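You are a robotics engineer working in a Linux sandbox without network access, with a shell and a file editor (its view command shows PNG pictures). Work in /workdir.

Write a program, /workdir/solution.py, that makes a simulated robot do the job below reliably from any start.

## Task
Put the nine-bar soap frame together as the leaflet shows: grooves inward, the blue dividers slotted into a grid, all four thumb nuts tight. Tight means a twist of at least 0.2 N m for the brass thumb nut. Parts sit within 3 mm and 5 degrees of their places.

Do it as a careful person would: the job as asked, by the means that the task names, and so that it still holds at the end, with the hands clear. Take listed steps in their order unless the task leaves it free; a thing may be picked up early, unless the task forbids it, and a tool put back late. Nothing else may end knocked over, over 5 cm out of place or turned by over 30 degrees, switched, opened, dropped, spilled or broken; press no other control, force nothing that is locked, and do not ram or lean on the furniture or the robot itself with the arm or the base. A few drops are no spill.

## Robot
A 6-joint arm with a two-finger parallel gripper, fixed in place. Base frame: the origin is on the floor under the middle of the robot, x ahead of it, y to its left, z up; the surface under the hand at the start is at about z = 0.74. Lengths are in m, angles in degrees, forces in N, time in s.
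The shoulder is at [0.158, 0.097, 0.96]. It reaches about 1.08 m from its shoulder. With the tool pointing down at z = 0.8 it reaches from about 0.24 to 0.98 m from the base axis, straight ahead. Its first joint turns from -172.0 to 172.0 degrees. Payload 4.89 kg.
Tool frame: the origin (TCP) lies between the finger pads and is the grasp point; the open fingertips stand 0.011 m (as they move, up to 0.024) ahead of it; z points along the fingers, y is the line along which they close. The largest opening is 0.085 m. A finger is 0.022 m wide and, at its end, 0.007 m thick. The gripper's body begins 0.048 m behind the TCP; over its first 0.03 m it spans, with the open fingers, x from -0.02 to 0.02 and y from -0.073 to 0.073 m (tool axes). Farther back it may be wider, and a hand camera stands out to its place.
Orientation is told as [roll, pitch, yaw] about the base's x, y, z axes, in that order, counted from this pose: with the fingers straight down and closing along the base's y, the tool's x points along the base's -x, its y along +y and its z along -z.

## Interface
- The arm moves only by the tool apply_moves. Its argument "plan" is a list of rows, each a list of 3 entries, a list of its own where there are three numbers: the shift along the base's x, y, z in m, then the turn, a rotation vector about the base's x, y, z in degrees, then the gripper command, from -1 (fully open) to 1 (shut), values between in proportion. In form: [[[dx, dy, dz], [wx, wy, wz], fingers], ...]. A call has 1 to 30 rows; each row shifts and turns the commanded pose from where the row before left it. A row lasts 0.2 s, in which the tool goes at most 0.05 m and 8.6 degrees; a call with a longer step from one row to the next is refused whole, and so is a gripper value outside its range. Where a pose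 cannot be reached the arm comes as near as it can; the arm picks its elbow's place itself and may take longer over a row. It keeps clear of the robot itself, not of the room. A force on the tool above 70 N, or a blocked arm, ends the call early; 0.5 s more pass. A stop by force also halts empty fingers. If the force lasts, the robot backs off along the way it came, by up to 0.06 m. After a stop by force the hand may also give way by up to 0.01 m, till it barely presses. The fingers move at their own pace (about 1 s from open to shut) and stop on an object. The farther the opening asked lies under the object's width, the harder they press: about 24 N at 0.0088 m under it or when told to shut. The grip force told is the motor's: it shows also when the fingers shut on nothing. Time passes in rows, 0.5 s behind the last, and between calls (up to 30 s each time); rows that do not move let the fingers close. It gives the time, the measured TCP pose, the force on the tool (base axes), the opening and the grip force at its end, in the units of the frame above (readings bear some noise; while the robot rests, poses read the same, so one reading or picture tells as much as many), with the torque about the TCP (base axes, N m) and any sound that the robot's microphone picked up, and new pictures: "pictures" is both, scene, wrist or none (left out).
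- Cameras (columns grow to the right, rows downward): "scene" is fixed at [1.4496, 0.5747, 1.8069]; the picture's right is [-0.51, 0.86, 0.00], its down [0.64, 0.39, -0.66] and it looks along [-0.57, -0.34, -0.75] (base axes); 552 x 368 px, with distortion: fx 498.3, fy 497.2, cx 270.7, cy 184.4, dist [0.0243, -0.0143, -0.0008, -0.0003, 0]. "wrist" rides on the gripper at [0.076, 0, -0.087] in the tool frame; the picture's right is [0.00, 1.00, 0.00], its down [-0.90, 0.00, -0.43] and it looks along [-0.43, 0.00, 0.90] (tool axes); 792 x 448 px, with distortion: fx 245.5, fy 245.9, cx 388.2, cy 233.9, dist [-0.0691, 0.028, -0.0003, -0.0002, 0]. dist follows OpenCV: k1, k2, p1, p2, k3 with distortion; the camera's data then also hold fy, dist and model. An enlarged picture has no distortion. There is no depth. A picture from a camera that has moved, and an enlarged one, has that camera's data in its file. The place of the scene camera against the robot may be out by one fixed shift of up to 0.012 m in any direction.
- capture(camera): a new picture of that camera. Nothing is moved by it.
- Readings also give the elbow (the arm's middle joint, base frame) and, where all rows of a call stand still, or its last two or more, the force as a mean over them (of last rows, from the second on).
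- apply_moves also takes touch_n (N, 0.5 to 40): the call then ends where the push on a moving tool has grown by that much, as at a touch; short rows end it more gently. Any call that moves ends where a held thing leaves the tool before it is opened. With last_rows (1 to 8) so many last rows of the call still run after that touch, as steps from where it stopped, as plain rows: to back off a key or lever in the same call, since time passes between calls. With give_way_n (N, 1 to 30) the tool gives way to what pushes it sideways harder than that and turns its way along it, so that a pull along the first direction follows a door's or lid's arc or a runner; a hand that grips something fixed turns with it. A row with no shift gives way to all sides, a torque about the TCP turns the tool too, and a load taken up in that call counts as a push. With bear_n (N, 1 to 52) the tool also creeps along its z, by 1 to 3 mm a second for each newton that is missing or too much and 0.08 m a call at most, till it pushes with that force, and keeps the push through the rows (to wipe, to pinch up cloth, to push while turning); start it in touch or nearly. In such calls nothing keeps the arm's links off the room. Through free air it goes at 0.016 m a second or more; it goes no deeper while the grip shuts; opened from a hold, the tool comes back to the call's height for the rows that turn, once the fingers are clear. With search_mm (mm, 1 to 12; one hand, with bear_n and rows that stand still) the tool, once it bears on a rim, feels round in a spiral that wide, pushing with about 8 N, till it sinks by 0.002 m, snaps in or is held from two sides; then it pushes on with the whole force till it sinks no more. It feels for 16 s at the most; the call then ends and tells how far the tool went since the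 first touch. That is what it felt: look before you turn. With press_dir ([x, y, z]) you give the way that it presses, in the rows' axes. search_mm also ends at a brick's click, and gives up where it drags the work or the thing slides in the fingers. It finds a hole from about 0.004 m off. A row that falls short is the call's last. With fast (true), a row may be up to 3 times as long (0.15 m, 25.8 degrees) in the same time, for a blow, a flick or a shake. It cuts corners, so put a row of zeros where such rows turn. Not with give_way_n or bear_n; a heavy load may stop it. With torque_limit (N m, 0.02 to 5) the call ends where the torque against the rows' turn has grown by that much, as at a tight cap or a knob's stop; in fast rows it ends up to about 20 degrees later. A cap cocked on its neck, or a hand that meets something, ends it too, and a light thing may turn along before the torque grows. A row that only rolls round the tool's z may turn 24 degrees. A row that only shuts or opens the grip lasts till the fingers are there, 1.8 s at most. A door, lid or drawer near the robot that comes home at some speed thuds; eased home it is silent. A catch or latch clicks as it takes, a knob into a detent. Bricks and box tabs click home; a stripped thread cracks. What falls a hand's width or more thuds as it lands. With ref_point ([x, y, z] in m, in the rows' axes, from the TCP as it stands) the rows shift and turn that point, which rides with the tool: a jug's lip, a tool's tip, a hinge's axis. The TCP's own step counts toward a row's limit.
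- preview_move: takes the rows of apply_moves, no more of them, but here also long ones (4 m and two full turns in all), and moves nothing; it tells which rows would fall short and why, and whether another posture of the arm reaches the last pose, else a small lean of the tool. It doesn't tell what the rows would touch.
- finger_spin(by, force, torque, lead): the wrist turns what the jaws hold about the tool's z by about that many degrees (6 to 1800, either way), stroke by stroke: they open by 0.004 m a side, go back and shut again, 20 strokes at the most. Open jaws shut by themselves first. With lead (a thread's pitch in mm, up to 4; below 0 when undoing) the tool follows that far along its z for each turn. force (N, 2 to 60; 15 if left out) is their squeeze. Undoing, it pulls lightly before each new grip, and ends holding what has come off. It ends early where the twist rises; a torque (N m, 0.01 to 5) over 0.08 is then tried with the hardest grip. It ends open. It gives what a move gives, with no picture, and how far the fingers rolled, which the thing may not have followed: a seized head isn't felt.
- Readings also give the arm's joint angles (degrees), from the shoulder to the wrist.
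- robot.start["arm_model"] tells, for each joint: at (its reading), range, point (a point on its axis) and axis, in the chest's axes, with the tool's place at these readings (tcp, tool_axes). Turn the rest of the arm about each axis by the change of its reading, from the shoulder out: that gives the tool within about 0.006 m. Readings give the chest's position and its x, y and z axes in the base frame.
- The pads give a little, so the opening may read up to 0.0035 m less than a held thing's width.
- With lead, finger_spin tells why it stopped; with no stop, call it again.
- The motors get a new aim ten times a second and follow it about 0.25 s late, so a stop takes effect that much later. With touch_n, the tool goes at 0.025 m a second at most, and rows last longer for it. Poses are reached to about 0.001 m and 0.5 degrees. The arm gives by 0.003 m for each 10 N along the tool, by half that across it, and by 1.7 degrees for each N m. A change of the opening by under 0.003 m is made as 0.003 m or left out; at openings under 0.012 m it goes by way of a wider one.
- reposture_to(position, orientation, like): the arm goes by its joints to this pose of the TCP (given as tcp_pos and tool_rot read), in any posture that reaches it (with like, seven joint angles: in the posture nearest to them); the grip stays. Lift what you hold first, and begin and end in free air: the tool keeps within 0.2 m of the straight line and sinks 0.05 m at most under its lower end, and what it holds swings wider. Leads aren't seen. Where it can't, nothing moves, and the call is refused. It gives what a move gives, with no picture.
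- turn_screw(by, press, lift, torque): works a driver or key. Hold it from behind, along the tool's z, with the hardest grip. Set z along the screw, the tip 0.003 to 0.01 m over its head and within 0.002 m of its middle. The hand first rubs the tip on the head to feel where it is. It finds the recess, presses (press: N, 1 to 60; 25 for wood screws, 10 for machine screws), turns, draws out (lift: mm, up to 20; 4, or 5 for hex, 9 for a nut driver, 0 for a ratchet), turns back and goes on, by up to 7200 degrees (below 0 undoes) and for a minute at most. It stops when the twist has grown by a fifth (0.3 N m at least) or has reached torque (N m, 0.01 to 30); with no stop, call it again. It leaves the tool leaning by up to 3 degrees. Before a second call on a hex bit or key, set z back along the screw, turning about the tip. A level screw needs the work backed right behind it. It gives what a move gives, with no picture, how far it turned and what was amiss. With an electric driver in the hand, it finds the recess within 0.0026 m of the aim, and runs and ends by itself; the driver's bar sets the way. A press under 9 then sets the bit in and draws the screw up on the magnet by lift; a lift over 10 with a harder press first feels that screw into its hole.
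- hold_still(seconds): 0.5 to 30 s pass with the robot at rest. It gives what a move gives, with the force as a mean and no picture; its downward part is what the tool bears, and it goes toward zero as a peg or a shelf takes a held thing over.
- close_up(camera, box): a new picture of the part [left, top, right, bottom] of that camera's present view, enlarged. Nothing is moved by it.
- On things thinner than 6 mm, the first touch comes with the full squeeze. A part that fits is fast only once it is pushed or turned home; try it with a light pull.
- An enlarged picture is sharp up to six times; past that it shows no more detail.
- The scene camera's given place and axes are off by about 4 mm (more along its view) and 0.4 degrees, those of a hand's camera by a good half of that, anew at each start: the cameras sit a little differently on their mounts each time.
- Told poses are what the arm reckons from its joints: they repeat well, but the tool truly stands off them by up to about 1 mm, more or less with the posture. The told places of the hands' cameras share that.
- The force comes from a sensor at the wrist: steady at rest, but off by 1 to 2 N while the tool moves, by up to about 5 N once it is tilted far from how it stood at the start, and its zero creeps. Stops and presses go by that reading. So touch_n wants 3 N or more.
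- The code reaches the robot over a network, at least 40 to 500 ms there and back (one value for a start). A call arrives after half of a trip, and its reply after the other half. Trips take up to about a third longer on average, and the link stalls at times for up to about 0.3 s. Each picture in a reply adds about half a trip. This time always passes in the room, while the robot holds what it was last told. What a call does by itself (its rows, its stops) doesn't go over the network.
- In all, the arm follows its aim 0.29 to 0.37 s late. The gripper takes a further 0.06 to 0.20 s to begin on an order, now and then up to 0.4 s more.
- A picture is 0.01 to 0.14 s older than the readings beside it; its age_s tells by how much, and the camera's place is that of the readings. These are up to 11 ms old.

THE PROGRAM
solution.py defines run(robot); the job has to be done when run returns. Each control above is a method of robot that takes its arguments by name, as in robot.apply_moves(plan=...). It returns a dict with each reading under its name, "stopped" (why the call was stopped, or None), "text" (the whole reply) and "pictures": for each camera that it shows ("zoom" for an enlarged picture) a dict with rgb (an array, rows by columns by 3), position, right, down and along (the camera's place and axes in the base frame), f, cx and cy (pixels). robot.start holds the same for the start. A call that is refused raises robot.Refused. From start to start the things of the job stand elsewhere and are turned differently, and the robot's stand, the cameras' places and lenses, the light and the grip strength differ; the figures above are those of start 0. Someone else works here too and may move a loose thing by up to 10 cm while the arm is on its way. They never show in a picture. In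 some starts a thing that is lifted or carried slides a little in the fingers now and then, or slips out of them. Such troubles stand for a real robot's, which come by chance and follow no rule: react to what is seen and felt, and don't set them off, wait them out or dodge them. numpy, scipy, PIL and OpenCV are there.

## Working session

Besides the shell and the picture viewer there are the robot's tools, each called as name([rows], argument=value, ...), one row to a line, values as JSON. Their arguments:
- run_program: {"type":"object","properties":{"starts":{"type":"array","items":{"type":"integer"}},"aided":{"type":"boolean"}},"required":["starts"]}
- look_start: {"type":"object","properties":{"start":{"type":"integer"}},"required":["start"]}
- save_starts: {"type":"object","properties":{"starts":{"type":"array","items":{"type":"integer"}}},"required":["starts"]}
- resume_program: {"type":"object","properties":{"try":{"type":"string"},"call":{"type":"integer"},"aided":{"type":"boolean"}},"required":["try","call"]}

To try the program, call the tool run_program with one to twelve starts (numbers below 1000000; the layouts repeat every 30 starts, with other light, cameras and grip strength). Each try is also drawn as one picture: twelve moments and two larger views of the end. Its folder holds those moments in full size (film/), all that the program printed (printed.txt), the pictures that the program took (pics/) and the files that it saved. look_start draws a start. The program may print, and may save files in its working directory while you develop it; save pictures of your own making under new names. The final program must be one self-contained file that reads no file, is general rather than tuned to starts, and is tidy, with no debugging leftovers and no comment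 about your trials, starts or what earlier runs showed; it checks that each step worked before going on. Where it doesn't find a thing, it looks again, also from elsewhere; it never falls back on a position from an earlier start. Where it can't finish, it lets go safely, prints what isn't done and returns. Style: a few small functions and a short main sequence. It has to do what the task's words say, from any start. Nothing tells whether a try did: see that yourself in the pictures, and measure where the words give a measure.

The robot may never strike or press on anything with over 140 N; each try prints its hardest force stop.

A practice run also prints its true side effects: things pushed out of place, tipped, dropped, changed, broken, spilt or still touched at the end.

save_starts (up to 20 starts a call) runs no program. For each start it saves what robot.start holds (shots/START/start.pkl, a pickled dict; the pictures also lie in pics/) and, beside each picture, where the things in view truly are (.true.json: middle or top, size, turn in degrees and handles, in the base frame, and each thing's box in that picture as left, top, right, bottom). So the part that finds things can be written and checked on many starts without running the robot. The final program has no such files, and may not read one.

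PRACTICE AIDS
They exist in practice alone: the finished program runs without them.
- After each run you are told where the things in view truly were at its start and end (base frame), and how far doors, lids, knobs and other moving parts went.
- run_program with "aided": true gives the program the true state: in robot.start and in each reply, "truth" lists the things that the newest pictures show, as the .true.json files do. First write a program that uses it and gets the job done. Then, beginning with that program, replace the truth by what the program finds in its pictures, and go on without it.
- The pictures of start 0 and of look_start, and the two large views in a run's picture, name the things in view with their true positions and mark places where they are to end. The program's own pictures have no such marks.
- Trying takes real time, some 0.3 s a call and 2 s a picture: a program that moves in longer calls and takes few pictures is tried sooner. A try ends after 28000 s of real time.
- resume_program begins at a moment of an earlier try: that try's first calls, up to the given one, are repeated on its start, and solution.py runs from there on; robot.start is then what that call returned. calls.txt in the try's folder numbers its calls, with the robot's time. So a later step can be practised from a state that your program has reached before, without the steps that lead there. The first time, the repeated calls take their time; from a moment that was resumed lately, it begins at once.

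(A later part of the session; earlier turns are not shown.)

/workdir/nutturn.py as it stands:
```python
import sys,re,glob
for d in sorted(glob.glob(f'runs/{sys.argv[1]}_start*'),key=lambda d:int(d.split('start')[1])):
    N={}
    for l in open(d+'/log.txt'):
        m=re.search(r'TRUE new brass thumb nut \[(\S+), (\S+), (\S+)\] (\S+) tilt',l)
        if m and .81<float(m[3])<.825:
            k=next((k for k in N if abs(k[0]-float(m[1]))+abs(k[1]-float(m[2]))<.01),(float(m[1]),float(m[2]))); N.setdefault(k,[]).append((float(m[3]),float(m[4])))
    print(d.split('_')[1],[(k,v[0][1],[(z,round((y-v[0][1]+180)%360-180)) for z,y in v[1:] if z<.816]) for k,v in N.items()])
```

run_program(starts=[0,1,2,3,7,10,16,17,4,11,18,25], aided=true)

```text
start 0: the program ran to its end; ended at 1264 s after 346 calls; force stops 0; side effects: none; picture: runs/026_start0/film.png
truly, at the start (base frame, m): frame base middle [0.694, 0.068, 0.779], turned 177.0 degrees; long wall middle [0.903, 0.129, 0.765], turned 93.0 degrees; end wall middle [0.893, -0.103, 0.765], turned 176.0 degrees; long divider strip middle [0.485, 0.083, 0.78], turned -94.0 degrees; short divider strip middle [0.418, 0.088, 0.78], turned -94.0 degrees; long wall middle [1.004, 0.155, 0.765], turned 68.0 degrees; end wall middle [0.422, -0.074, 0.765], turned 11.0 degrees; long divider strip middle [0.451, 0.086, 0.78], turned -94.0 degrees; short divider strip middle [0.384, 0.091, 0.78], turned -94.0 degrees; brass thumb nut middle [0.743, 0.214, 0.748], turned -160.0 degrees; brass thumb nut middle [0.446, 0.251, 0.748], turned 159.0 degrees; brass thumb nut middle [0.576, 0.263, 0.748], turned 24.0 degrees; brass thumb nut middle [0.509, 0.245, 0.748], turned 71.0 degrees; leaflet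 middle [0.652, -0.242, 0.873], turned -179.0 degrees; divider holder middle [0.434, 0.087, 0.752], turned 176.0 degrees
truly, at the end (base frame, m): frame base middle [0.693, 0.068, 0.779], turned 176.0 degrees; long wall middle [0.688, -0.02, 0.781], turned -4.0 degrees; end wall middle [0.893, -0.103, 0.765], turned 176.0 degrees; long divider strip middle [0.485, 0.083, 0.78], turned -94.0 degrees; short divider strip middle [0.418, 0.088, 0.78], turned -94.0 degrees; long wall middle [0.699, 0.157, 0.781], turned 176.0 degrees; end wall middle [0.422, -0.074, 0.765], turned 11.0 degrees; long divider strip middle [0.451, 0.086, 0.78], turned -94.0 degrees; short divider strip middle [0.384, 0.091, 0.78], turned -94.0 degrees; brass thumb nut middle [0.557, -0.011, 0.814], turned 111.0 degrees; brass thumb nut middle [0.819, -0.027, 0.814], turned 57.0 degrees; brass thumb nut middle [0.576, 0.263, 0.748], turned 24.0 degrees; brass thumb nut middle [0.509, 0.245, 0.748], turned 71.0 degrees; leaflet middle [0.652, -0.242, 0.873], turned -179.0 degrees; divider holder middle [0.434, 0.087, 0.752], turned 176.0 degrees; rose clay soap bar middle [1.129, 0.06, 0.77], turned -178.0 degrees
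Trouble: the arm was stopped on its way: stopped in row 26: the held thing left the tool; the commanded pose is now the measured one
Trouble: the arm was stopped on its way: injected
DONE thumb nut
DONE thumb nut
Trouble: forced drag
Trouble: the arm was stopped on its way: injected
DONE long wall

start 1: the program ran to its end; ended at 1333 s after 382 calls; force stops 0; side effects: none; picture: runs/026_start1/film.png
truly, at the start (base frame, m): frame base middle [0.785, 0.023, 0.779], turned -179.0 degrees; long wall middle [0.974, 0.051, 0.765], turned 90.0 degrees; end wall middle [0.941, -0.14, 0.765], turned 2.0 degrees; long divider strip middle [0.593, 0.037, 0.78], turned -97.0 degrees; short divider strip middle [0.526, 0.045, 0.78], turned -97.0 degrees; long wall middle [1.131, 0.044, 0.765], turned 98.0 degrees; end wall middle [0.601, -0.104, 0.765], turned 178.0 degrees; long divider strip middle [0.559, 0.041, 0.78], turned -97.0 degrees; short divider strip middle [0.493, 0.049, 0.78], turned -97.0 degrees; brass thumb nut middle [1.059, 0.06, 0.748], turned -146.0 degrees; brass thumb nut middle [0.882, 0.176, 0.748], turned -16.0 degrees; brass thumb nut middle [0.714, 0.209, 0.748], turned -41.0 degrees; brass thumb nut middle [0.562, 0.212, 0.748], turned 3.0 degrees; divider holder middle [0.542, 0.043, 0.752], turned 173.0 degrees
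truly, at the end (base frame, m): frame base middle [0.785, 0.023, 0.779], turned -180.0 degrees; long wall middle [0.787, -0.065, 0.781], turned 0.0 degrees; end wall middle [0.941, -0.14, 0.765], turned 2.0 degrees; long divider strip middle [0.593, 0.037, 0.78], turned -97.0 degrees; short divider strip middle [0.526, 0.045, 0.78], turned -97.0 degrees; long wall middle [0.785, 0.112, 0.781], turned -180.0 degrees; end wall middle [0.601, -0.104, 0.765], turned 178.0 degrees; long divider strip middle [0.559, 0.041, 0.78], turned -97.0 degrees; short divider strip middle [0.493, 0.049, 0.78], turned -97.0 degrees; brass thumb nut middle [0.917, -0.064, 0.814], turned -175.0 degrees; brass thumb nut middle [0.655, -0.066, 0.814], turned -95.0 degrees; brass thumb nut middle [0.714, 0.208, 0.753], turned -150.0 degrees; brass thumb nut middle [0.563, 0.208, 0.753], turned -90.0 degrees; divider holder middle [0.542, 0.043, 0.752], turned 173.0 degrees; leaflet middle [0.759, -0.294, 0.873], turned 173.0 degrees
Trouble: the arm was stopped on its way: injected
Trouble: forced drag
DONE thumb nut
Trouble: the thumb nut is no longer where it was seen
Trouble: the arm was stopped on its way: stopped in row 19: the held thing left the tool; the commanded pose is now the measured one
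DONE thumb nut
Trouble: the arm was stopped on its way: injected
DONE long wall

start 2: the program crashed; ended at 141 s after 52 calls; force stops 0; side effects: none; picture: runs/026_start2/film.png
truly, at the start (base frame, m): frame base middle [0.728, 0.042, 0.779], turned 180.0 degrees; long wall middle [0.95, 0.072, 0.765], turned 87.0 degrees; end wall middle [1.072, -0.086, 0.765], turned 79.0 degrees; long divider strip middle [0.53, 0.037, 0.78], turned -90.0 degrees; short divider strip middle [0.463, 0.037, 0.78], turned -90.0 degrees; long wall middle [1.01, 0.04, 0.765], turned 90.0 degrees; end wall middle [0.609, -0.106, 0.765], turned 175.0 degrees; long divider strip middle [0.496, 0.037, 0.78], turned -90.0 degrees; short divider strip middle [0.429, 0.037, 0.78], turned -90.0 degrees; brass thumb nut middle [0.777, -0.102, 0.748], turned 120.0 degrees; brass thumb nut middle [0.836, 0.205, 0.748], turned -143.0 degrees; brass thumb nut middle [0.542, 0.216, 0.748], turned -71.0 degrees; brass thumb nut middle [0.727, 0.204, 0.748], turned 82.0 degrees; leaflet middle [0.724, -0.26, 0.873], turned -176.0 degrees; divider holder middle [0.479, 0.037, 0.752], turned -180.0 degrees
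truly, at the end (base frame, m): frame base middle [0.728, 0.042, 0.779], turned 180.0 degrees; long wall middle [0.728, -0.002, 0.781], turned 8.0 degrees; end wall middle [1.072, -0.086, 0.765], turned 79.0 degrees; long divider strip middle [0.53, 0.037, 0.78], turned -90.0 degrees; short divider strip middle [0.463, 0.037, 0.78], turned -90.0 degrees; long wall middle [1.01, 0.04, 0.765], turned 90.0 degrees; end wall middle [0.609, -0.106, 0.765], turned 175.0 degrees; long divider strip middle [0.496, 0.037, 0.78], turned -90.0 degrees; short divider strip middle [0.429, 0.037, 0.78], turned -90.0 degrees; brass thumb nut middle [0.777, -0.102, 0.748], turned 120.0 degrees; brass thumb nut middle [0.836, 0.205, 0.748], turned -143.0 degrees; brass thumb nut middle [0.542, 0.216, 0.748], turned -71.0 degrees; brass thumb nut middle [0.727, 0.204, 0.748], turned 82.0 degrees; leaflet middle [0.724, -0.26, 0.873], turned -176.0 degrees; divider holder middle [0.479, 0.037, 0.752], turned -180.0 degrees
Traceback (most recent call last):
  File "solution.py", line 1952, in run
    ROLE(bench, rng)
    ~~~~^^^^^^^^^^^^
  File "solution.py", line 1920, in _nut_role
    install(bench, LONG_WALL); wall = bench.fitted[0]; free = bench.free_seats
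    ~~~~~~~^^^^^^^^^^^^^^^^^^
  File "solution.py", line 1741, in install
    went_in = lower(bench, seat, sway * MM)
  File "solution.py", line 1629, in lower_wall
    hover(bench, seat, depth)
    ~~~~~^^^^^^^^^^^^^^^^^^^^
  File "solution.py", line 1617, in hover
    bench.travel(arm.within_reach(tool_at(height + 0.045)))
    ~~~~~~~~~~~~^^^^^^^^^^^^^^^^^^^^^^^^^^^^^^^^^^^^^^^^^^^
  File "solution.py", line 1190, in travel
    raise Trouble(f"the arm was stopped on its way: {stopped}")
<run_path>.Trouble: the arm was stopped on its way: stopped in row 7: the held thing left the tool; the commanded pose is now the measured one

start 3: the program ran to its end; ended at 1379 s after 379 calls; force stops 0; side effects: none; picture: runs/026_start3/film.png
truly, at the start (base frame, m): frame base middle [0.74, 0.047, 0.779], turned 180.0 degrees; long wall middle [1.104, 0.024, 0.765], turned -92.0 degrees; end wall middle [0.765, -0.116, 0.765], turned -8.0 degrees; long divider strip middle [0.55, 0.111, 0.78], turned -96.0 degrees; short divider strip middle [0.483, 0.117, 0.78], turned -96.0 degrees; long wall middle [1.042, 0.036, 0.765], turned 82.0 degrees; end wall middle [0.515, -0.101, 0.765], turned 4.0 degrees; long divider strip middle [0.516, 0.114, 0.78], turned -96.0 degrees; short divider strip middle [0.449, 0.121, 0.78], turned -96.0 degrees; brass thumb nut middle [0.967, 0.051, 0.748], turned 167.0 degrees; brass thumb nut middle [0.833, 0.196, 0.748], turned -23.0 degrees; brass thumb nut middle [0.929, 0.203, 0.748], turned -33.0 degrees; brass thumb nut middle [0.924, -0.065, 0.748], turned 41.0 degrees; leaflet middle [0.78, -0.319, 0.873], turned 176.0 degrees
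truly, at the end (base frame, m): frame base middle [0.74, 0.047, 0.779], turned 180.0 degrees; long wall middle [0.74, 0.136, 0.781], turned 0.0 degrees; end wall middle [0.765, -0.116, 0.765], turned -8.0 degrees; long divider strip middle [0.55, 0.111, 0.78], turned -96.0 degrees; short divider strip middle [0.483, 0.117, 0.78], turned -96.0 degrees; long wall middle [0.74, -0.041, 0.781], turned 0.0 degrees; end wall middle [0.515, -0.101, 0.765], turned 4.0 degrees; long divider strip middle [0.516, 0.114, 0.78], turned -96.0 degrees; short divider strip middle [0.449, 0.121, 0.78], turned -96.0 degrees; brass thumb nut middle [0.87, -0.041, 0.814], turned 135.0 degrees; brass thumb nut middle [0.608, -0.041, 0.814], turned -95.0 degrees; brass thumb nut middle [0.576, 0.001, 0.75], turned 46.0 degrees; brass thumb nut middle [0.914, -0.112, 0.748], turned 29.0 degrees; divider holder middle [0.499, 0.116, 0.752], turned 174.0 degrees; leaflet middle [0.78, -0.319, 0.873], turned 176.0 degrees
Trouble: the arm was stopped on its way: injected
Trouble: forced drag
DONE thumb nut
DONE thumb nut
Trouble: the arm was stopped on its way: injected
Trouble: forced drag
Trouble: the fingers did not get hold of the long wall
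DONE long wall

start 7: the program ran to its end; ended at 981 s after 237 calls; force stops 0; side effects: none; picture: runs/026_start7/film.png
truly, at the start (base frame, m): frame base middle [0.817, 0.056, 0.779], turned -169.0 degrees; long wall middle [1.033, 0.042, 0.765], turned -94.0 degrees; end wall middle [0.913, -0.113, 0.765], turned 5.0 degrees; long divider strip middle [0.588, -0.036, 0.78], turned -79.0 degrees; short divider strip middle [0.523, -0.049, 0.78], turned -79.0 degrees; long wall middle [1.106, -0.024, 0.765], turned -83.0 degrees; end wall middle [0.729, -0.127, 0.765], turned -22.0 degrees; long divider strip middle [0.555, -0.043, 0.78], turned -79.0 degrees; short divider strip middle [0.489, -0.056, 0.78], turned -79.0 degrees; brass thumb nut middle [0.527, 0.1, 0.748], turned 43.0 degrees; brass thumb nut middle [0.823, 0.22, 0.748], turned 88.0 degrees; brass thumb nut middle [0.606, 0.184, 0.748], turned -74.0 degrees; brass thumb nut middle [0.475, 0.201, 0.748], turned -35.0 degrees; divider holder middle [0.538, -0.046, 0.752], turned -169.0 degrees
truly, at the end (base frame, m): frame base middle [0.816, 0.055, 0.779], turned -170.0 degrees; long wall middle [0.832, -0.032, 0.781], turned 10.0 degrees; end wall middle [0.913, -0.113, 0.765], turned 5.0 degrees; long divider strip middle [0.588, -0.036, 0.78], turned -79.0 degrees; short divider strip middle [0.523, -0.049, 0.78], turned -79.0 degrees; long wall middle [1.143, 0.0, 0.75], turned -80.0 degrees; end wall middle [0.729, -0.127, 0.765], turned -22.0 degrees; long divider strip middle [0.555, -0.043, 0.78], turned -79.0 degrees; short divider strip middle [0.489, -0.056, 0.78], turned -79.0 degrees; brass thumb nut middle [0.527, 0.1, 0.748], turned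 43.0 degrees; brass thumb nut middle [0.823, 0.22, 0.748], turned 88.0 degrees; brass thumb nut middle [0.703, -0.055, 0.814], turned -98.0 degrees; brass thumb nut middle [0.96, -0.009, 0.814], turned -65.0 degrees; leaflet middle [0.829, -0.302, 0.873], turned -176.0 degrees; divider holder middle [0.538, -0.046, 0.752], turned -169.0 degrees
Trouble: the arm was stopped on its way: injected
DONE thumb nut
DONE thumb nut
Trouble: the arm was stopped on its way: injected
Trouble: forced drag
Trouble: the long wall lay where it could not be grasped
Trouble: the long wall lay where it could not be grasped
Trouble: the long wall lay where it could not be grasped
Trouble: the long wall lay where it could not be grasped
Trouble: the long wall lay where it could not be grasped
GAVE UP the long walls are not all in place

start 10: the program ran to its end; ended at 1248 s after 360 calls; force stops 0; side effects: bm nut1 on the floor; bm nut3 on the floor; picture: runs/026_start10/film.png
truly, at the start (base frame, m): frame base middle [0.653, 0.29, 0.779], turned 134.0 degrees; long wall middle [0.539, 0.442, 0.765], turned -140.0 degrees; end wall middle [0.81, 0.403, 0.765], turned 129.0 degrees; long divider strip middle [0.77, 0.133, 0.78], turned 48.0 degrees; short divider strip middle [0.819, 0.088, 0.78], turned 48.0 degrees; long wall middle [0.521, 0.531, 0.765], turned -132.0 degrees; end wall middle [0.763, 0.36, 0.765], turned 136.0 degrees; long divider strip middle [0.795, 0.11, 0.78], turned 48.0 degrees; short divider strip middle [0.844, 0.065, 0.78], turned 48.0 degrees; brass thumb nut middle [0.341, 0.452, 0.748], turned 143.0 degrees; brass thumb nut middle [0.645, 0.041, 0.748], turned -32.0 degrees; brass thumb nut middle [0.543, 0.188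, 0.748], turned 56.0 degrees; brass thumb nut middle [0.689, 0.001, 0.748], turned -136.0 degrees; rose clay soap bar middle [0.275, 0.531, 0.77], turned -47.0 degrees; rose clay soap bar middle [0.314, 0.577, 0.77], turned -46.0 degrees; rose clay soap bar middle [0.234, 0.487, 0.77], turned -44.0 degrees
truly, at the end (base frame, m): frame base middle [0.653, 0.29, 0.779], turned 134.0 degrees; long wall middle [0.717, 0.351, 0.781], turned 134.0 degrees; end wall middle [0.81, 0.403, 0.765], turned 129.0 degrees; long divider strip middle [0.77, 0.133, 0.78], turned 48.0 degrees; short divider strip middle [0.819, 0.088, 0.78], turned 48.0 degrees; long wall middle [0.59, 0.228, 0.781], turned -46.0 degrees; end wall middle [0.763, 0.36, 0.765], turned 136.0 degrees; long divider strip middle [0.795, 0.11, 0.78], turned 48.0 degrees; short divider strip middle [0.844, 0.065, 0.78], turned 48.0 degrees; brass thumb nut middle [0.625, 0.445, 0.814], turned 132.0 degrees; brass thumb nut middle [0.807, 0.257, 0.814], turned 31.0 degrees; divider holder middle [0.807, 0.098, 0.752], turned -42.0 degrees; leaflet middle [0.912, 0.521, 0.873], turned -47.0 degrees
Trouble: the arm was stopped on its way: injected
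Trouble: the arm was stopped on its way: stopped in row 5: the held thing left the tool; the commanded pose is now the measured one
DONE thumb nut
DONE thumb nut
Trouble: the arm was stopped on its way: injected
Trouble: forced drag
DONE long wall

start 16: the program ran to its end; ended at 941 s after 227 calls; force stops 0; side effects: none; picture: runs/026_start16/film.png
truly, at the start (base frame, m): frame base middle [0.501, -0.441, 0.779], turned -138.0 degrees; long wall middle [0.655, -0.262, 0.765], turned 148.0 degrees; end wall middle [0.671, -0.474, 0.765], turned 37.0 degrees; long divider strip middle [0.342, -0.543, 0.78], turned -48.0 degrees; short divider strip middle [0.292, -0.588, 0.78], turned -48.0 degrees; long wall middle [0.73, -0.154, 0.765], turned -46.0 degrees; end wall middle [0.518, -0.643, 0.765], turned -120.0 degrees; long divider strip middle [0.316, -0.566, 0.78], turned -48.0 degrees; short divider strip middle [0.267, -0.61, 0.78], turned -48.0 degrees; brass thumb nut middle [0.676, -0.174, 0.748], turned 115.0 degrees; brass thumb nut middle [0.464, -0.23, 0.748], turned 129.0 degrees; brass thumb nut middle [0.226, -0.455, 0.748], turned -91.0 degrees; brass thumb nut middle [0.176, -0.527, 0.748], turned -53.0 degrees; rose clay soap bar middle [0.699, -0.022, 0.77], turned -134.0 degrees; rose clay soap bar middle [0.743, -0.063, 0.77], turned -137.0 degrees
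truly, at the end (base frame, m): frame base middle [0.501, -0.44, 0.779], turned -138.0 degrees; long wall middle [0.56, -0.507, 0.781], turned 42.0 degrees; end wall middle [0.671, -0.474, 0.765], turned 37.0 degrees; long divider strip middle [0.342, -0.543, 0.78], turned -48.0 degrees; short divider strip middle [0.292, -0.588, 0.78], turned -48.0 degrees; long wall middle [0.442, -0.375, 0.781], turned -138.0 degrees; end wall middle [0.518, -0.643, 0.765], turned -120.0 degrees; long divider strip middle [0.316, -0.566, 0.78], turned -48.0 degrees; short divider strip middle [0.267, -0.61, 0.78], turned -48.0 degrees; brass thumb nut middle [0.676, -0.174, 0.748], turned 115.0 degrees; brass thumb nut middle [0.657, -0.418, 0.814], turned 111.0 degrees; brass thumb nut middle [0.463, -0.593, 0.814], turned -98.0 degrees; brass thumb nut middle [0.176, -0.527, 0.748], turned -53.0 degrees; divider holder middle [0.304, -0.577, 0.752], turned -138.0 degrees; leaflet middle [0.66, -0.74, 0.873], turned -139.0 degrees
Trouble: the arm was stopped on its way: injected
DONE thumb nut
DONE thumb nut
Trouble: forced drag
Trouble: the arm was stopped on its way: injected
DONE long wall

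start 17: the program ran to its end; ended at 1349 s after 348 calls; force stops 0; side effects: none; picture: runs/026_start17/film.png
truly, at the start (base frame, m): frame base middle [0.586, 0.35, 0.779], turned -46.0 degrees; long wall middle [0.442, 0.483, 0.765], turned -133.0 degrees; end wall middle [0.672, 0.549, 0.765], turned 125.0 degrees; long divider strip middle [0.716, 0.211, 0.78], turned 44.0 degrees; short divider strip middle [0.762, 0.163, 0.78], turned 44.0 degrees; long wall middle [0.513, 0.642, 0.765], turned 46.0 degrees; end wall middle [0.722, 0.417, 0.765], turned 142.0 degrees; long divider strip middle [0.74, 0.187, 0.78], turned 44.0 degrees; short divider strip middle [0.786, 0.138, 0.78], turned 44.0 degrees; brass thumb nut middle [0.313, 0.566, 0.748], turned 140.0 degrees; brass thumb nut middle [0.469, 0.232, 0.748], turned -109.0 degrees; brass thumb nut middle [0.376, 0.335, 0.748], turned -178.0 degrees; brass thumb nut middle [0.568, 0.169, 0.748], turned 136.0 degrees; rose clay soap bar middle [0.204, 0.602, 0.77], turned -47.0 degrees; rose clay soap bar middle [0.164, 0.558, 0.77], turned -44.0 degrees; rose clay soap bar middle [0.243, 0.648, 0.77], turned -46.0 degrees
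truly, at the end (base frame, m): frame base middle [0.586, 0.349, 0.779], turned -46.0 degrees; long wall middle [0.65, 0.411, 0.781], turned 134.0 degrees; end wall middle [0.672, 0.549, 0.765], turned 125.0 degrees; long divider strip middle [0.716, 0.211, 0.78], turned 44.0 degrees; short divider strip middle [0.762, 0.163, 0.78], turned 44.0 degrees; long wall middle [0.522, 0.287, 0.781], turned -46.0 degrees; end wall middle [0.722, 0.417, 0.765], turned 142.0 degrees; long divider strip middle [0.74, 0.187, 0.78], turned 44.0 degrees; short divider strip middle [0.786, 0.138, 0.78], turned 44.0 degrees; brass thumb nut middle [0.432, 0.382, 0.814], turned 88.0 degrees; brass thumb nut middle [0.469, 0.232, 0.748], turned -109.0 degrees; brass thumb nut middle [0.614, 0.194, 0.814], turned 128.0 degrees; brass thumb nut middle [0.572, 0.168, 0.753], turned 149.0 degrees; divider holder middle [0.751, 0.174, 0.752], turned -46.0 degrees; leaflet middle [0.869, 0.573, 0.873], turned -43.0 degrees
Trouble: the arm was stopped on its way: injected
Trouble: forced drag
Trouble: the thumb nut is no longer in the hand
DONE thumb nut
DONE thumb nut
Trouble: the arm was stopped on its way: injected
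Trouble: forced drag
DONE long wall

start 4: the program ran to its end; ended at 1077 s after 275 calls; force stops 0; side effects: none; picture: runs/026_start4/film.png
truly, at the start (base frame, m): frame base middle [0.79, 0.047, 0.779], turned 180.0 degrees; long wall middle [1.001, 0.067, 0.765], turned 92.0 degrees; end wall middle [0.857, -0.106, 0.765], turned -1.0 degrees; long divider strip middle [0.596, 0.051, 0.78], turned -99.0 degrees; short divider strip middle [0.53, 0.062, 0.78], turned -99.0 degrees; long wall middle [1.076, 0.061, 0.765], turned 76.0 degrees; end wall middle [0.579, -0.124, 0.765], turned -8.0 degrees; long divider strip middle [0.562, 0.057, 0.78], turned -99.0 degrees; short divider strip middle [0.496, 0.067, 0.78], turned -99.0 degrees; brass thumb nut middle [0.768, 0.198, 0.748], turned -169.0 degrees; brass thumb nut middle [0.701, 0.208, 0.748], turned 100.0 degrees; brass thumb nut middle [0.853, 0.206, 0.748], turned 1.0 degrees; brass thumb nut middle [0.581, 0.231, 0.748], turned 140.0 degrees; divider holder middle [0.546, 0.059, 0.752], turned 171.0 degrees
truly, at the end (base frame, m): frame base middle [0.789, 0.047, 0.779], turned 180.0 degrees; long wall middle [0.789, -0.04, 0.781], turned -1.0 degrees; end wall middle [0.857, -0.106, 0.765], turned -1.0 degrees; long divider strip middle [0.596, 0.051, 0.78], turned -99.0 degrees; short divider strip middle [0.53, 0.062, 0.78], turned -99.0 degrees; long wall middle [0.791, 0.135, 0.781], turned 180.0 degrees; end wall middle [0.579, -0.124, 0.765], turned -8.0 degrees; long divider strip middle [0.562, 0.057, 0.78], turned -99.0 degrees; short divider strip middle [0.496, 0.067, 0.78], turned -99.0 degrees; brass thumb nut middle [0.92, -0.042, 0.814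], turned 140.0 degrees; brass thumb nut middle [0.701, 0.208, 0.748], turned 100.0 degrees; brass thumb nut middle [0.658, -0.04, 0.814], turned -88.0 degrees; brass thumb nut middle [0.581, 0.227, 0.753], turned 90.0 degrees; divider holder middle [0.546, 0.059, 0.752], turned 171.0 degrees; leaflet middle [0.789, -0.287, 0.873], turned 173.0 degrees
Trouble: the arm was stopped on its way: injected
Trouble: forced drag
DONE thumb nut
DONE thumb nut
Trouble: forced drag
Trouble: the arm was stopped on its way: injected
DONE long wall

start 11: the program ran to its end; ended at 991 s after 253 calls; force stops 0; side effects: bm nut3 on the floor; picture: runs/026_start11/film.png
truly, at the start (base frame, m): frame base middle [0.726, -0.046, 0.779], turned -180.0 degrees; long wall middle [0.948, -0.056, 0.765], turned 97.0 degrees; end wall middle [1.096, -0.075, 0.765], turned -78.0 degrees; long divider strip middle [0.521, -0.076, 0.78], turned -85.0 degrees; short divider strip middle [0.455, -0.081, 0.78], turned -85.0 degrees; long wall middle [1.01, -0.142, 0.765], turned -87.0 degrees; end wall middle [0.689, -0.207, 0.765], turned 2.0 degrees; long divider strip middle [0.488, -0.079, 0.78], turned -85.0 degrees; short divider strip middle [0.421, -0.084, 0.78], turned -85.0 degrees; brass thumb nut middle [0.489, 0.081, 0.748], turned 164.0 degrees; brass thumb nut middle [0.903, 0.123, 0.748], turned 162.0 degrees; brass thumb nut middle [0.82, 0.118, 0.748], turned -77.0 degrees; brass thumb nut middle [0.439, 0.059, 0.748], turned 170.0 degrees; divider holder middle [0.471, -0.08, 0.752], turned -175.0 degrees
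truly, at the end (base frame, m): frame base middle [0.726, -0.045, 0.779], turned -179.0 degrees; long wall middle [0.727, -0.134, 0.781], turned 1.0 degrees; end wall middle [1.101, -0.075, 0.765], turned -83.0 degrees; long divider strip middle [0.521, -0.076, 0.78], turned -85.0 degrees; short divider strip middle [0.455, -0.081, 0.78], turned -85.0 degrees; long wall middle [0.726, 0.042, 0.781], turned 0.0 degrees; end wall middle [0.689, -0.207, 0.765], turned 2.0 degrees; long divider strip middle [0.488, -0.079, 0.78], turned -85.0 degrees; short divider strip middle [0.421, -0.084, 0.78], turned -85.0 degrees; brass thumb nut middle [0.489, 0.081, 0.748], turned 164.0 degrees; brass thumb nut middle [0.596, -0.135, 0.814], turned 109.0 degrees; brass thumb nut middle [0.858, -0.132, 0.814], turned -128.0 degrees; brass thumb nut middle [0.296, 0.083, 0.008], turned 61.0 degrees; divider holder middle [0.471, -0.08, 0.752], turned -175.0 degrees; leaflet middle [0.746, -0.403, 0.873], turned 171.0 degrees
Trouble: the arm was stopped on its way: injected
DONE thumb nut
DONE thumb nut
Trouble: the arm was stopped on its way: injected
DONE long wall

start 18: the program ran to its end; ended at 1262 s after 315 calls; force stops 0; side effects: none; picture: runs/026_start18/film.png
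truly, at the start (base frame, m): frame base middle [0.419, 0.606, 0.779], turned -6.0 degrees; long wall middle [0.207, 0.584, 0.765], turned -96.0 degrees; end wall middle [0.266, 0.764, 0.765], turned -178.0 degrees; long divider strip middle [0.613, 0.65, 0.78], turned 89.0 degrees; short divider strip middle [0.68, 0.649, 0.78], turned 89.0 degrees; long wall middle [0.13, 0.61, 0.765], turned -95.0 degrees; end wall middle [0.475, 0.778, 0.765], turned 0.0 degrees; long divider strip middle [0.647, 0.65, 0.78], turned 89.0 degrees; short divider strip middle [0.714, 0.648, 0.78], turned 89.0 degrees; brass thumb nut middle [0.074, 0.673, 0.748], turned 6.0 degrees; brass thumb nut middle [0.398, 0.438, 0.748], turned 139.0 degrees; brass thumb nut middle [0.558, 0.433, 0.748], turned -138.0 degrees; brass thumb nut middle [0.506, 0.44, 0.748], turned 99.0 degrees; rose clay soap bar middle [-0.036, 0.58, 0.77], turned -1.0 degrees; rose clay soap bar middle [-0.031, 0.52, 0.77], turned -2.0 degrees; rose clay soap bar middle [-0.029, 0.64, 0.77], turned 2.0 degrees
truly, at the end (base frame, m): frame base middle [0.419, 0.606, 0.779], turned -6.0 degrees; long wall middle [0.428, 0.694, 0.781], turned -6.0 degrees; end wall middle [0.268, 0.763, 0.765], turned -175.0 degrees; long divider strip middle [0.613, 0.65, 0.78], turned 89.0 degrees; short divider strip middle [0.68, 0.649, 0.78], turned 89.0 degrees; long wall middle [0.411, 0.518, 0.781], turned -5.0 degrees; end wall middle [0.475, 0.778, 0.765], turned 0.0 degrees; long divider strip middle [0.647, 0.65, 0.78], turned 89.0 degrees; short divider strip middle [0.714, 0.648, 0.78], turned 89.0 degrees; brass thumb nut middle [0.074, 0.673, 0.748], turned 6.0 degrees; brass thumb nut middle [0.541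, 0.506, 0.814], turned 101.0 degrees; brass thumb nut middle [0.28, 0.531, 0.814], turned -143.0 degrees; brass thumb nut middle [0.506, 0.44, 0.748], turned 99.0 degrees; divider holder middle [0.664, 0.649, 0.752], turned -1.0 degrees; leaflet middle [0.365, 0.959, 0.873], turned 2.0 degrees
Trouble: the arm was stopped on its way: injected
DONE thumb nut
DONE thumb nut
Trouble: the arm was stopped on its way: injected
Trouble: forced drag
DONE long wall

start 25: the program ran to its end; ended at 1236 s after 286 calls; force stops 0; side effects: none; picture: runs/026_start25/film.png
truly, at the start (base frame, m): frame base middle [0.769, 0.018, 0.779], turned -179.0 degrees; long wall middle [1.077, 0.081, 0.765], turned 77.0 degrees; end wall middle [0.985, -0.168, 0.765], turned -7.0 degrees; long divider strip middle [0.549, 0.054, 0.78], turned -88.0 degrees; short divider strip middle [0.482, 0.051, 0.78], turned -88.0 degrees; long wall middle [0.999, 0.039, 0.765], turned 87.0 degrees; end wall middle [0.53, -0.114, 0.765], turned -179.0 degrees; long divider strip middle [0.515, 0.053, 0.78], turned -88.0 degrees; short divider strip middle [0.448, 0.05, 0.78], turned -88.0 degrees; brass thumb nut middle [0.606, 0.167, 0.748], turned 90.0 degrees; brass thumb nut middle [0.697, -0.134, 0.748], turned 140.0 degrees; brass thumb nut middle [0.767, 0.207, 0.748], turned -84.0 degrees; brass thumb nut middle [0.673, 0.231, 0.748], turned -82.0 degrees; divider holder middle [0.498, 0.052, 0.752], turned -178.0 degrees
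truly, at the end (base frame, m): frame base middle [0.769, 0.018, 0.779], turned -179.0 degrees; long wall middle [0.767, 0.105, 0.781], turned -179.0 degrees; end wall middle [0.985, -0.168, 0.765], turned -7.0 degrees; long divider strip middle [0.549, 0.054, 0.78], turned -88.0 degrees; short divider strip middle [0.482, 0.051, 0.78], turned -88.0 degrees; long wall middle [0.771, -0.07, 0.781], turned 1.0 degrees; end wall middle [0.53, -0.114, 0.765], turned -179.0 degrees; long divider strip middle [0.515, 0.053, 0.78], turned -88.0 degrees; short divider strip middle [0.448, 0.05, 0.78], turned -88.0 degrees; brass thumb nut middle [0.64, -0.073, 0.814], turned 71.0 degrees; brass thumb nut middle [0.697, -0.134, 0.748], turned 140.0 degrees; brass thumb nut middle [0.827, 0.243, 0.753], turned -150.0 degrees; brass thumb nut middle [0.902, -0.067, 0.814], turned -135.0 degrees; divider holder middle [0.498, 0.052, 0.752], turned -178.0 degrees; leaflet middle [0.773, -0.317, 0.873], turned 179.0 degrees
Trouble: the arm was stopped on its way: injected
DONE thumb nut
DONE thumb nut
Trouble: the arm was stopped on its way: injected
Trouble: forced drag
DONE long wall
```

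```bash
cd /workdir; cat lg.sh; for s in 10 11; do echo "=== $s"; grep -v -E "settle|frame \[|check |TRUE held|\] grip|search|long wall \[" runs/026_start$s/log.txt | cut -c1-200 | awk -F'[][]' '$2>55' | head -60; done
```

```text
#!/bin/bash
# lg.sh run [from-call] [to-call] [width] : compact log
f=$(ls -d /workdir/runs/$1/ | head -1)log.txt
awk -v a=${2:-0} -v b=${3:-99999} '{n=substr($1,2)+0; if(n>=a&&n<=b)print}' $f | grep -v -E "search|^\[[0-9]+\]     |lifted|soap" | sed -E 's/ +/ /g; s/\[ /[/g; s/ \]/]/g' | awk '{k=$0; sub(/^\[[0-9]+\]/,"",k); if(k!=p)print; p=k}' | cut -c1-${4:-170}
=== 10
[56] SOUND ['heard: thud']
[56]   TRUE new brass thumb nut [0.448, 0.067, 0.105] -169.0 tilt 92 [0.087, 0.122]
[57]   TRUE new brass thumb nut [0.623, 0.939, 0.009] -45.0 tilt 5 [-0.001, 0.019]
[57] INJECTED thumb nut [0.7  0.01 0.87] in base [-232.67  159.91  110.4 ]
[57] TROUBLE the arm was stopped on its way: injected
[87] outline 244 [ 49.56 -80.47  59.28  76.71 106.74]
[87] stray nut [0.24 0.55 0.81] [0.3  0.15]
[87] stray nut [0.24 0.55 0.81] [0. 0.]
[101] approach thumb nut (0, 0, 0) room 9 cost 1 1.0 [644.6  39.7 756. ] yaw 0.00 [-0.41  0.36 -0.  ] 0.0 w 26
[106] approach thumb nut (0, 0, 0) room 9 cost 1 1.0 [644.8  40.  756. ] yaw -0.00 [ 0.13  0.3  -0.  ] -0.0 w 26
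[107]   closed 0.0261 26.0 [-0.9, 0.2, 0.9] [-0.03, -0.11, 0.01]
[108]   lifted 0.0261 None [-0.1, -0.5, -1.0] [0.07, -0.05, 0.0]
[110] STOP stopped in row 5: the held thing left the tool; the commanded pose is now the measured one [0.6498, 0.0448, 0.8811] 0.0
[110] SOUND ['heard: thud, thud']
[110]   TRUE new brass thumb nut [0.667, -0.215, 0.105] 9.0 tilt 90 [0.087, 0.124]
[110] TROUBLE the arm was stopped on its way: stopped in row 5: the held thing left the tool; the commanded pose is now the measured one
[111] SOUND ['heard: thud']
[111]   TRUE new brass thumb nut [0.643, -0.089, 0.008] 122.0 tilt 180 [0.0, 0.016]
[148] approach thumb nut (0, 0, 0) room 9 cost 1 1.0 [542.5 188.2 756. ] yaw -0.00 [-0.83 -0.35 -0.  ] -0.0 w 26
[154] approach thumb nut (0, 0, 0) room 9 cost 1 1.0 [542.5 188.6 756. ] yaw -0.00 [ 0.08  0.36 -0.  ] -0.0 w 26
[155]   closed 0.0261 25.5 [-0.3, 0.3, 0.4] [-0.05, -0.05, 0.0]
[156]   lifted 0.0261 None [-0.3, -0.1, -1.2] [0.0, -0.05, -0.02]
[167]   descend 11.4 of 12.5 None [-1.4, 2.7, 0.6] [-0.01, -0.02, 0.0] [ 0.37 -0.12 11.4  -0.1  -0.    0.  ]
[168]   TRUE new brass thumb nut [0.808, 0.257, 0.82] 62.0 tilt 0 [0.812, 0.828]
[171] on stud 1.0 [-0.56 -0.12  6.56 -0.27 -0.4  -0.  ]
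[173]   TRUE new brass thumb nut [0.807, 0.257, 0.817] 14.0 tilt 0 [0.809, 0.825]
[173] spin 1130.0 7 None [0.8074, 0.2566, 0.8383] [0.1, 0.0, -145.1] 0.0389
[178]   TRUE new brass thumb nut [0.807, 0.257, 0.814] 32.0 tilt 0 [0.806, 0.822]
[178] spin 1048.0 8 the twist at the wrist rose to the torque asked for [0.8075, 0.257, 0.8348] [0.0, -0.6, -16.2] 0.0389
[179] spin 150.0 3 None [0.8077, 0.2565, 0.8346] [0.2, -0.7, -45.4] 0.0383
[185]     thumb nut [ 0.02 -0.08  0.  ] [0.49 0.14 0.   0.  ]
[185] DONE thumb nut
[185] OFFSET [2.61 1.49 0.  ]
[187] approach thumb nut (0, 0, 0) room 9 cost 1 1.0 [340.4 451.6 756. ] yaw -0.00 [-1.14  1.19 -0.  ] -0.0 w 26
[192] approach thumb nut (0, 0, 0) room 9 cost 1 1.0 [340.5 451.4 756. ] yaw 0.00 [ 0.06 -0.16 -0.  ] 0.0 w 26
[193]   closed 0.0261 25.9 [0.0, 0.2, 0.0] [-0.04, 0.0, 0.01]
[194]   lifted 0.0261 None [0.1, 0.2, -1.5] [-0.04, 0.01, -0.02]
[198]   TRUE new rose clay soap bar [0.441, 0.704, 0.77] -47.0 tilt 90 [0.74, 0.8]
[200]     thumb nut [-0.  0.  0.] [0.49 0.14 0.   0.  ]
[206]   descend 5.2 of 12.5 stopped in row 10: [0.4, 0.1, 0.9] [0.0, 0.03, 0.0] [-0.02 -0.32  5.2  -0.   -0.    0.  ]
[207] STOP stopped in row 20: it sank and bears again, or is held from two sides; the commanded pose is now the measured one [0.6245, 0.4457, 0.8375] 0.0261
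[207] press [-0.9  -3.84  6.49 -0.3  -0.    0.  ] [0.4, 0.4, 0.9] stopped in row 20: it sank and bears again, or is held from two sides; the commanded pose is now the measured one topped in row 20: it
[208]   TRUE new brass thumb nut [0.625, 0.445, 0.82] 163.0 tilt 0 [0.812, 0.828]
[211] on stud 1.0 [-0.19 -0.12  5.64 -0.    0.07  0.  ]
[213]   TRUE new brass thumb nut [0.625, 0.445, 0.817] 114.0 tilt 0 [0.809, 0.825]
[213] spin 1130.0 7 None [0.6246, 0.4451, 0.8375] [0.2, -0.1, -127.0] 0.0391
[216]   TRUE new brass thumb nut [0.625, 0.445, 0.814] 134.0 tilt 0 [0.806, 0.822]
[216] spin 1048.0 8 the twist at the wrist rose to the torque asked for [0.6245, 0.4454, 0.8344] [-0.2, -0.9, -1.6] 0.0383
[217] spin 150.0 4 None [0.6247, 0.4453, 0.8345] [0.1, -0.8, -33.6] 0.0383
[223]     thumb nut [-0.01  0.04  0.  ] [0.48 0.19 0.   0.  ]
[223]     thumb nut [-0.51 -0.3   0.  ] [ 0.02  0.66 -0.01  0.  ]
[223] DONE thumb nut
[225] approach long wall (0, 0, 0) room 57 cost 0 1.0 [520.4 530.4 790. ] yaw -131.77 [0.13 0.8  0.  ] 0.05 w 20
[231] approach long wall (0, 0, 0) room 57 cost 0 0.88 [520.2 530.2 790. ] yaw -131.79 [-0.18 -0.17  0.  ] -0.03 w 20
[232]   closed 0.02 25.7 [-0.8, -0.2, 1.8] [-0.18, 0.25, -0.09]
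[233]   lifted 0.02 None [-0.2, -0.2, -3.3] [0.02, -0.01, -0.03]
[235] SOUND ['heard: thud']
[236] TROUBLE the arm was stopped on its way: injected
[242]     thumb nut [ 0.12  0.05 -0.  ] [ 0.59  0.23 -0.   -0.  ]
[242]     thumb nut [-0.19  0.04  0.  ] [-0.18  0.7  -0.01  0.  ]
=== 11
[88]   TRUE new rose clay soap bar [1.179, 0.09, 0.77] -179.0 tilt 90 [0.74, 0.8]
[89] approach thumb nut (0, 0, 0) room 9 cost 2 1.0 [903.  123.1 756. ] yaw 0.00 [-0.09  1.02 -0.  ] 0.0 w 26
[95] approach thumb nut (0, 0, 0) room 9 cost 2 1.0 [903.1 122.8 756. ] yaw -0.00 [ 0.08 -0.27  0.  ] -0.0 w 26
[96]   closed 0.026 31.6 [-0.2, 0.0, 1.2] [0.01, -0.04, 0.01]
[97]   lifted 0.026 None [-0.2, 0.1, -0.5] [-0.01, -0.05, -0.01]
[109]   descend 11.0 of 12.5 None [-1.2, -0.2, 3.4] [0.05, -0.08, 0.0] [ 0.06 -0.59 11.   -0.   -0.   -0.  ]
[110]   TRUE new brass thumb nut [0.596, -0.135, 0.82] 140.0 tilt 0 [0.812, 0.828]
[113] on stud 1.0 [-0.12  0.17  6.31 -0.26 -0.28  0.  ]
[116]   TRUE new brass thumb nut [0.596, -0.135, 0.817] -90.0 tilt 0 [0.809, 0.825]
[116] spin 950.0 6 None [0.5956, -0.1346, 0.8378] [0.7, -0.4, 176.8] 0.0387
[120] spin 950.0 6 None [0.5953, -0.1349, 0.8348] [0.0, -0.6, 176.8] 0.0385
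[125]   TRUE new brass thumb nut [0.595, -0.135, 0.814] 110.0 tilt 0 [0.806, 0.822]
[125] spin 275.0 4 the twist at the wrist rose to the torque asked for [0.5953, -0.1346, 0.8352] [-0.2, -0.1, -27.3] 0.0385
[126] spin 150.0 2 None [0.5957, -0.1347, 0.835] [0.1, -0.2, -177.4] 0.0385
[132]     thumb nut [ 0.56  0.08 -0.  ] [-0.04  0.17  0.   -0.  ]
[132] DONE thumb nut
[132] OFFSET [-0.15  1.49  0.  ]
[134] approach thumb nut (0, 0, 0) room 9 cost 2 1.0 [820.2 117.7 756. ] yaw -0.00 [-0.29  1.02 -0.  ] -0.0 w 26
[138] approach thumb nut (0, 0, 0) room 9 cost 2 1.0 [820.3 117.8 756. ] yaw -0.00 [ 0.04  0.07 -0.  ] -0.0 w 26
[139]   closed 0.0255 31.8 [0.0, -0.3, 0.8] [0.06, 0.0, -0.01]
[140]   lifted 0.0255 None [-0.5, -0.3, -0.8] [0.03, -0.07, -0.05]
[144]   TRUE new rose clay soap bar [1.18, -0.15, 0.77] -180.0 tilt 90 [0.74, 0.8]
[144]   TRUE new rose clay soap bar [1.186, -0.21, 0.77] 178.0 tilt 90 [0.74, 0.8]
[146]     thumb nut [-0.  0. -0.] [-0.04  0.17  0.   -0.  ]
[152]   descend 10.7 of 12.5 stopped in row 15: [0.5, -0.4, 1.2] [-0.13, 0.01, -0.01] [-0.55 -0.42 10.7   0.1   0.    0.  ]
[153]   TRUE new brass thumb nut [0.858, -0.132, 0.82] -95.0 tilt 0 [0.812, 0.828]
[156] on stud 1.0 [-0.12 -0.03  6.4  -0.24 -0.32 -0.  ]
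[158]   TRUE new brass thumb nut [0.858, -0.132, 0.817] -145.0 tilt 0 [0.809, 0.825]
[158] spin 1130.0 7 None [0.8575, -0.1319, 0.8383] [0.7, -0.6, -173.4] 0.0387
[161]   TRUE new brass thumb nut [0.858, -0.132, 0.814] -126.0 tilt 0 [0.806, 0.822]
[161] spin 1047.0 8 the twist at the wrist rose to the torque asked for [0.8573, -0.1317, 0.8342] [0.0, -0.2, -53.7] 0.0385
[162] spin 150.0 4 None [0.8575, -0.1322, 0.8339] [0.0, -0.6, -83.6] 0.0385
[168]     thumb nut [0.18 0.04 0.  ] [ 0.14  0.21  0.   -0.  ]
[168]     thumb nut [-0.1  -0.53 -0.  ] [-0.22  0.33  0.01 -0.  ]
[168] DONE thumb nut
[170] approach long wall (0, -12, 0) room 45 cost 12 0.97 [1009.7 -142.1  790. ] yaw -87.23 [-0.12  0.58 -0.  ] -0.01 w 20
[173] approach long wall (0, -12, 0) room 45 cost 12 0.9 [1009.2 -142.3  790. ] yaw -87.22 [-0.47 -0.18 -0.  ] 0.01 w 20
[174]   closed 0.02 31.7 [-0.7, -0.5, 2.2] [0.01, 0.09, 0.03]
[175]   lifted 0.02 None [0.0, 0.0, -3.3] [0.0, 0.0, -0.05]
[177] SOUND ['heard: thud']
[178] TROUBLE the arm was stopped on its way: injected
[184]     thumb nut [0.15 0.09 0.  ] [ 0.29  0.31  0.   -0.  ]
[184]     thumb nut [-0.24  0.14 -0.  ] [-0.47  0.47  0.01 -0.  ]
[190] stray long wall 1.8 (array([ 1.04, -0.13,  0.77]), array([-1.6 , -1.33, 80.89]))
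[196] stray long wall 1.8 (array([ 1.04, -0.13,  0.77]), array([-0.68, -0.39, 80.82]))
[222] approach long wall (0, 20, 0) room 35 cost 20 0.99 [1040.3 -129.6  790. ] yaw 80.89 [-0.29  0.33 -0.  ] 0.07 w 20
[225] approach long wall (0, 20, 0) room 35 cost 20 1.0 [1040.4 -129.5  790. ] yaw 80.95 [ 0.1   0.08 -0.  ] 0.06 w 20
[226]   TRUE new end wall [1.101, -0.075, 0.765] -83.0 tilt 0 [0.74, 0.79]
[226]   closed 0.02 32.0 [-0.6, -0.4, 2.7] [0.07, 0.01, 0.01]
[227]   lifted 0.02 None [0.2, -0.2, -2.6] [0.03, 0.06, -0.05]
[230]     thumb nut [-0.15 -0.1   0.  ] [ 0.14  0.21  0.   -0.  ]
[230]     thumb nut [ 0.  0. -0.] [-0.47  0.47  0.01 -0.  ]
[243]   descend 12.6 of 12.0 None [-0.6, 0.2, -1.7] [-0.01, -0.08, -0.03] [-0.22 -0.   12.6   0.    0.   -0.  ]
[245]   descend 49.0 of 49.4 None [0.2, 0.4, -1.4] [-0.06, 0.04, -0.03] [-0.19  0.1  49.    0.    0.   -0.  ]
[246]   descend 6.3 of 7.4 stopped in row 10: [-0.8, -0.1, -1.6] [0.03, -0.11, -0.01] [-0.21 -0.1   6.3   0.    0.   -0.  ]
[252]     thumb nut [ 0.02 -0.11  0.  ] [ 0.16  0.1   0.01 -0.  ]
[252]     thumb nut [ 0.16  0.17 -0.  ] [-0.3   0.64  0.02 -0.  ]
[252] DONE long wall
```

```bash
cd /workdir; F='settle|frame \[|check |TRUE held|\] grip|search|^\[[0-9]+\]     |soap|lifted'; echo "== 7"; grep -v -E "$F" runs/026_start7/log.txt | sed -E 's/ +/ /g' | cut -c1-210 | awk '/DONE thumb/{n++} n>=2' | head -50; echo; for s in 0 1 3 7 10 16 17 4 11 18 25; do echo "$s $(grep -E 'OFFSET' runs/026_start$s/log.txt) $(grep -A30 OFFSET runs/026_start$s/log.txt | grep -E 'press ' | cut -c1-150)"; done; python3 nutturn.py 026
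```

```text
== 7
[173] DONE thumb nut
[175] approach long wall (0, -36, 0) room 7 cost 39 1.0 [1105.7 -25.2 790. ] yaw -82.88 [0.78 1.26 0. ] -0.07 w 20
[182] approach long wall (0, -36, 0) room 7 cost 39 1.0 [1106.4 -25.3 790. ] yaw -82.93 [ 0.71 -0.13 0. ] -0.05 w 20
[183] closed 0.0201 24.6 [0.7, -1.2, 5.8] [-0.01, 0.02, 0.08]
[186] TRUE new long wall [1.143, 0.0, 0.75] -80.0 tilt 90 [0.74, 0.76]
[187] INJECTED long wall [ 1.06 -0.01 0.9 ] in base [ 230.2 -101.49 140.33]
[187] TROUBLE the arm was stopped on its way: injected
[199] stray long wall 1.68 (array([ 1.14, -0. , 0.75]), array([-65.78, -76.92, 75.62]))
[205] stray long wall 1.73 (array([ 1.14, -0. , 0.75]), array([-65.09, -76.04, 76.22]))
[205] found long wall [1141.79 -1.96 750. ] [-64.65 -76.04 76.04] 
[205] FORCED drag
[205] drag long wall [ 1.14 -0. 0.75] None False
[205] TROUBLE forced drag
[211] drag long wall [ 1.14 -0. 0.75] None False
[211] TROUBLE the long wall lay where it could not be grasped
[217] drag long wall [ 1.14 -0. 0.75] None False
[217] TROUBLE the long wall lay where it could not be grasped
[223] drag long wall [ 1.14 -0. 0.75] None False
[223] TROUBLE the long wall lay where it could not be grasped
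[229] drag long wall [ 1.14 -0. 0.75] None False
[229] TROUBLE the long wall lay where it could not be grasped
[235] drag long wall [ 1.14 -0. 0.75] None False
[235] TROUBLE the long wall lay where it could not be grasped
[235] GAVE UP the long walls are not all in place

0 [154] OFFSET [-2.99 -0.27  0.  ] [176] press [-0.85 -2.66  6.    0.1  -0.4  -0.1 ] [-1.0, -0.2, 1.5] stopped in row 20: it sank and bears again, or is held from two sides; the command
1 [168] OFFSET [ 0.97 -1.15  0.  ] 
3 [138] OFFSET [ 2.5  -0.02  0.  ] 
7 [132] OFFSET [-2.5  -1.66  0.  ] 
10 [185] OFFSET [2.61 1.49 0.  ] [207] press [-0.9  -3.84  6.49 -0.3  -0.    0.  ] [0.4, 0.4, 0.9] stopped in row 20: it sank and bears again, or is held from two sides; the commanded
16 [93] OFFSET [ 2.17 -1.24  0.  ] 
17 [189] OFFSET [1.46 0.36 0.  ] 
4 [159] OFFSET [-1.72  1.81  0.  ] 
11 [132] OFFSET [-0.15  1.49  0.  ] 
18 [162] OFFSET [ 2.98 -0.37  0.  ] [183] press [ 3.66  0.58  6.1  -0.1   0.1   0.  ] [0.9, 0.5, 0.7] stopped in row 20: it sank and bears again, or is held from two sides; the commanded
25 [141] OFFSET [ 1.98 -2.26  0.  ] 
start0 [((0.82, -0.027), 86.0, [(0.814, -28)]), ((0.557, -0.012), 140.0, [(0.814, -28)])]
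start1 [((0.655, -0.066), -68.0, [(0.814, -26)]), ((0.917, -0.064), -149.0, [(0.814, -25)])]
start2 []
start3 [((0.609, -0.041), -68.0, [(0.814, -26)]), ((0.871, -0.041), 162.0, [(0.814, -26)])]
start4 [((0.659, -0.04), -54.0, [(0.814, -34)]), ((0.92, -0.042), 177.0, [(0.814, -37)])]
start7 [((0.704, -0.056), -70.0, [(0.814, 79)]), ((0.96, -0.009), -37.0, [(0.814, -27)])]
start10 [((0.808, 0.257), 62.0, [(0.814, -30)]), ((0.625, 0.445), 163.0, [(0.814, -29)])]
start11 [((0.596, -0.135), 140.0, [(0.814, -30)]), ((0.858, -0.132), -95.0, [(0.814, -31)])]
start16 [((0.463, -0.594), -75.0, [(0.814, -22)]), ((0.657, -0.418), 135.0, [(0.814, -23)])]
start17 [((0.614, 0.194), 153.0, [(0.814, -24)]), ((0.432, 0.383), 114.0, [(0.814, -25)])]
start18 [((0.541, 0.506), 133.0, [(0.814, -32)]), ((0.28, 0.531), -110.0, [(0.814, 83)])]
start25 [((0.64, -0.074), 101.0, [(0.814, -29)]), ((0.902, -0.067), -98.0, [(0.814, 78)])]
```

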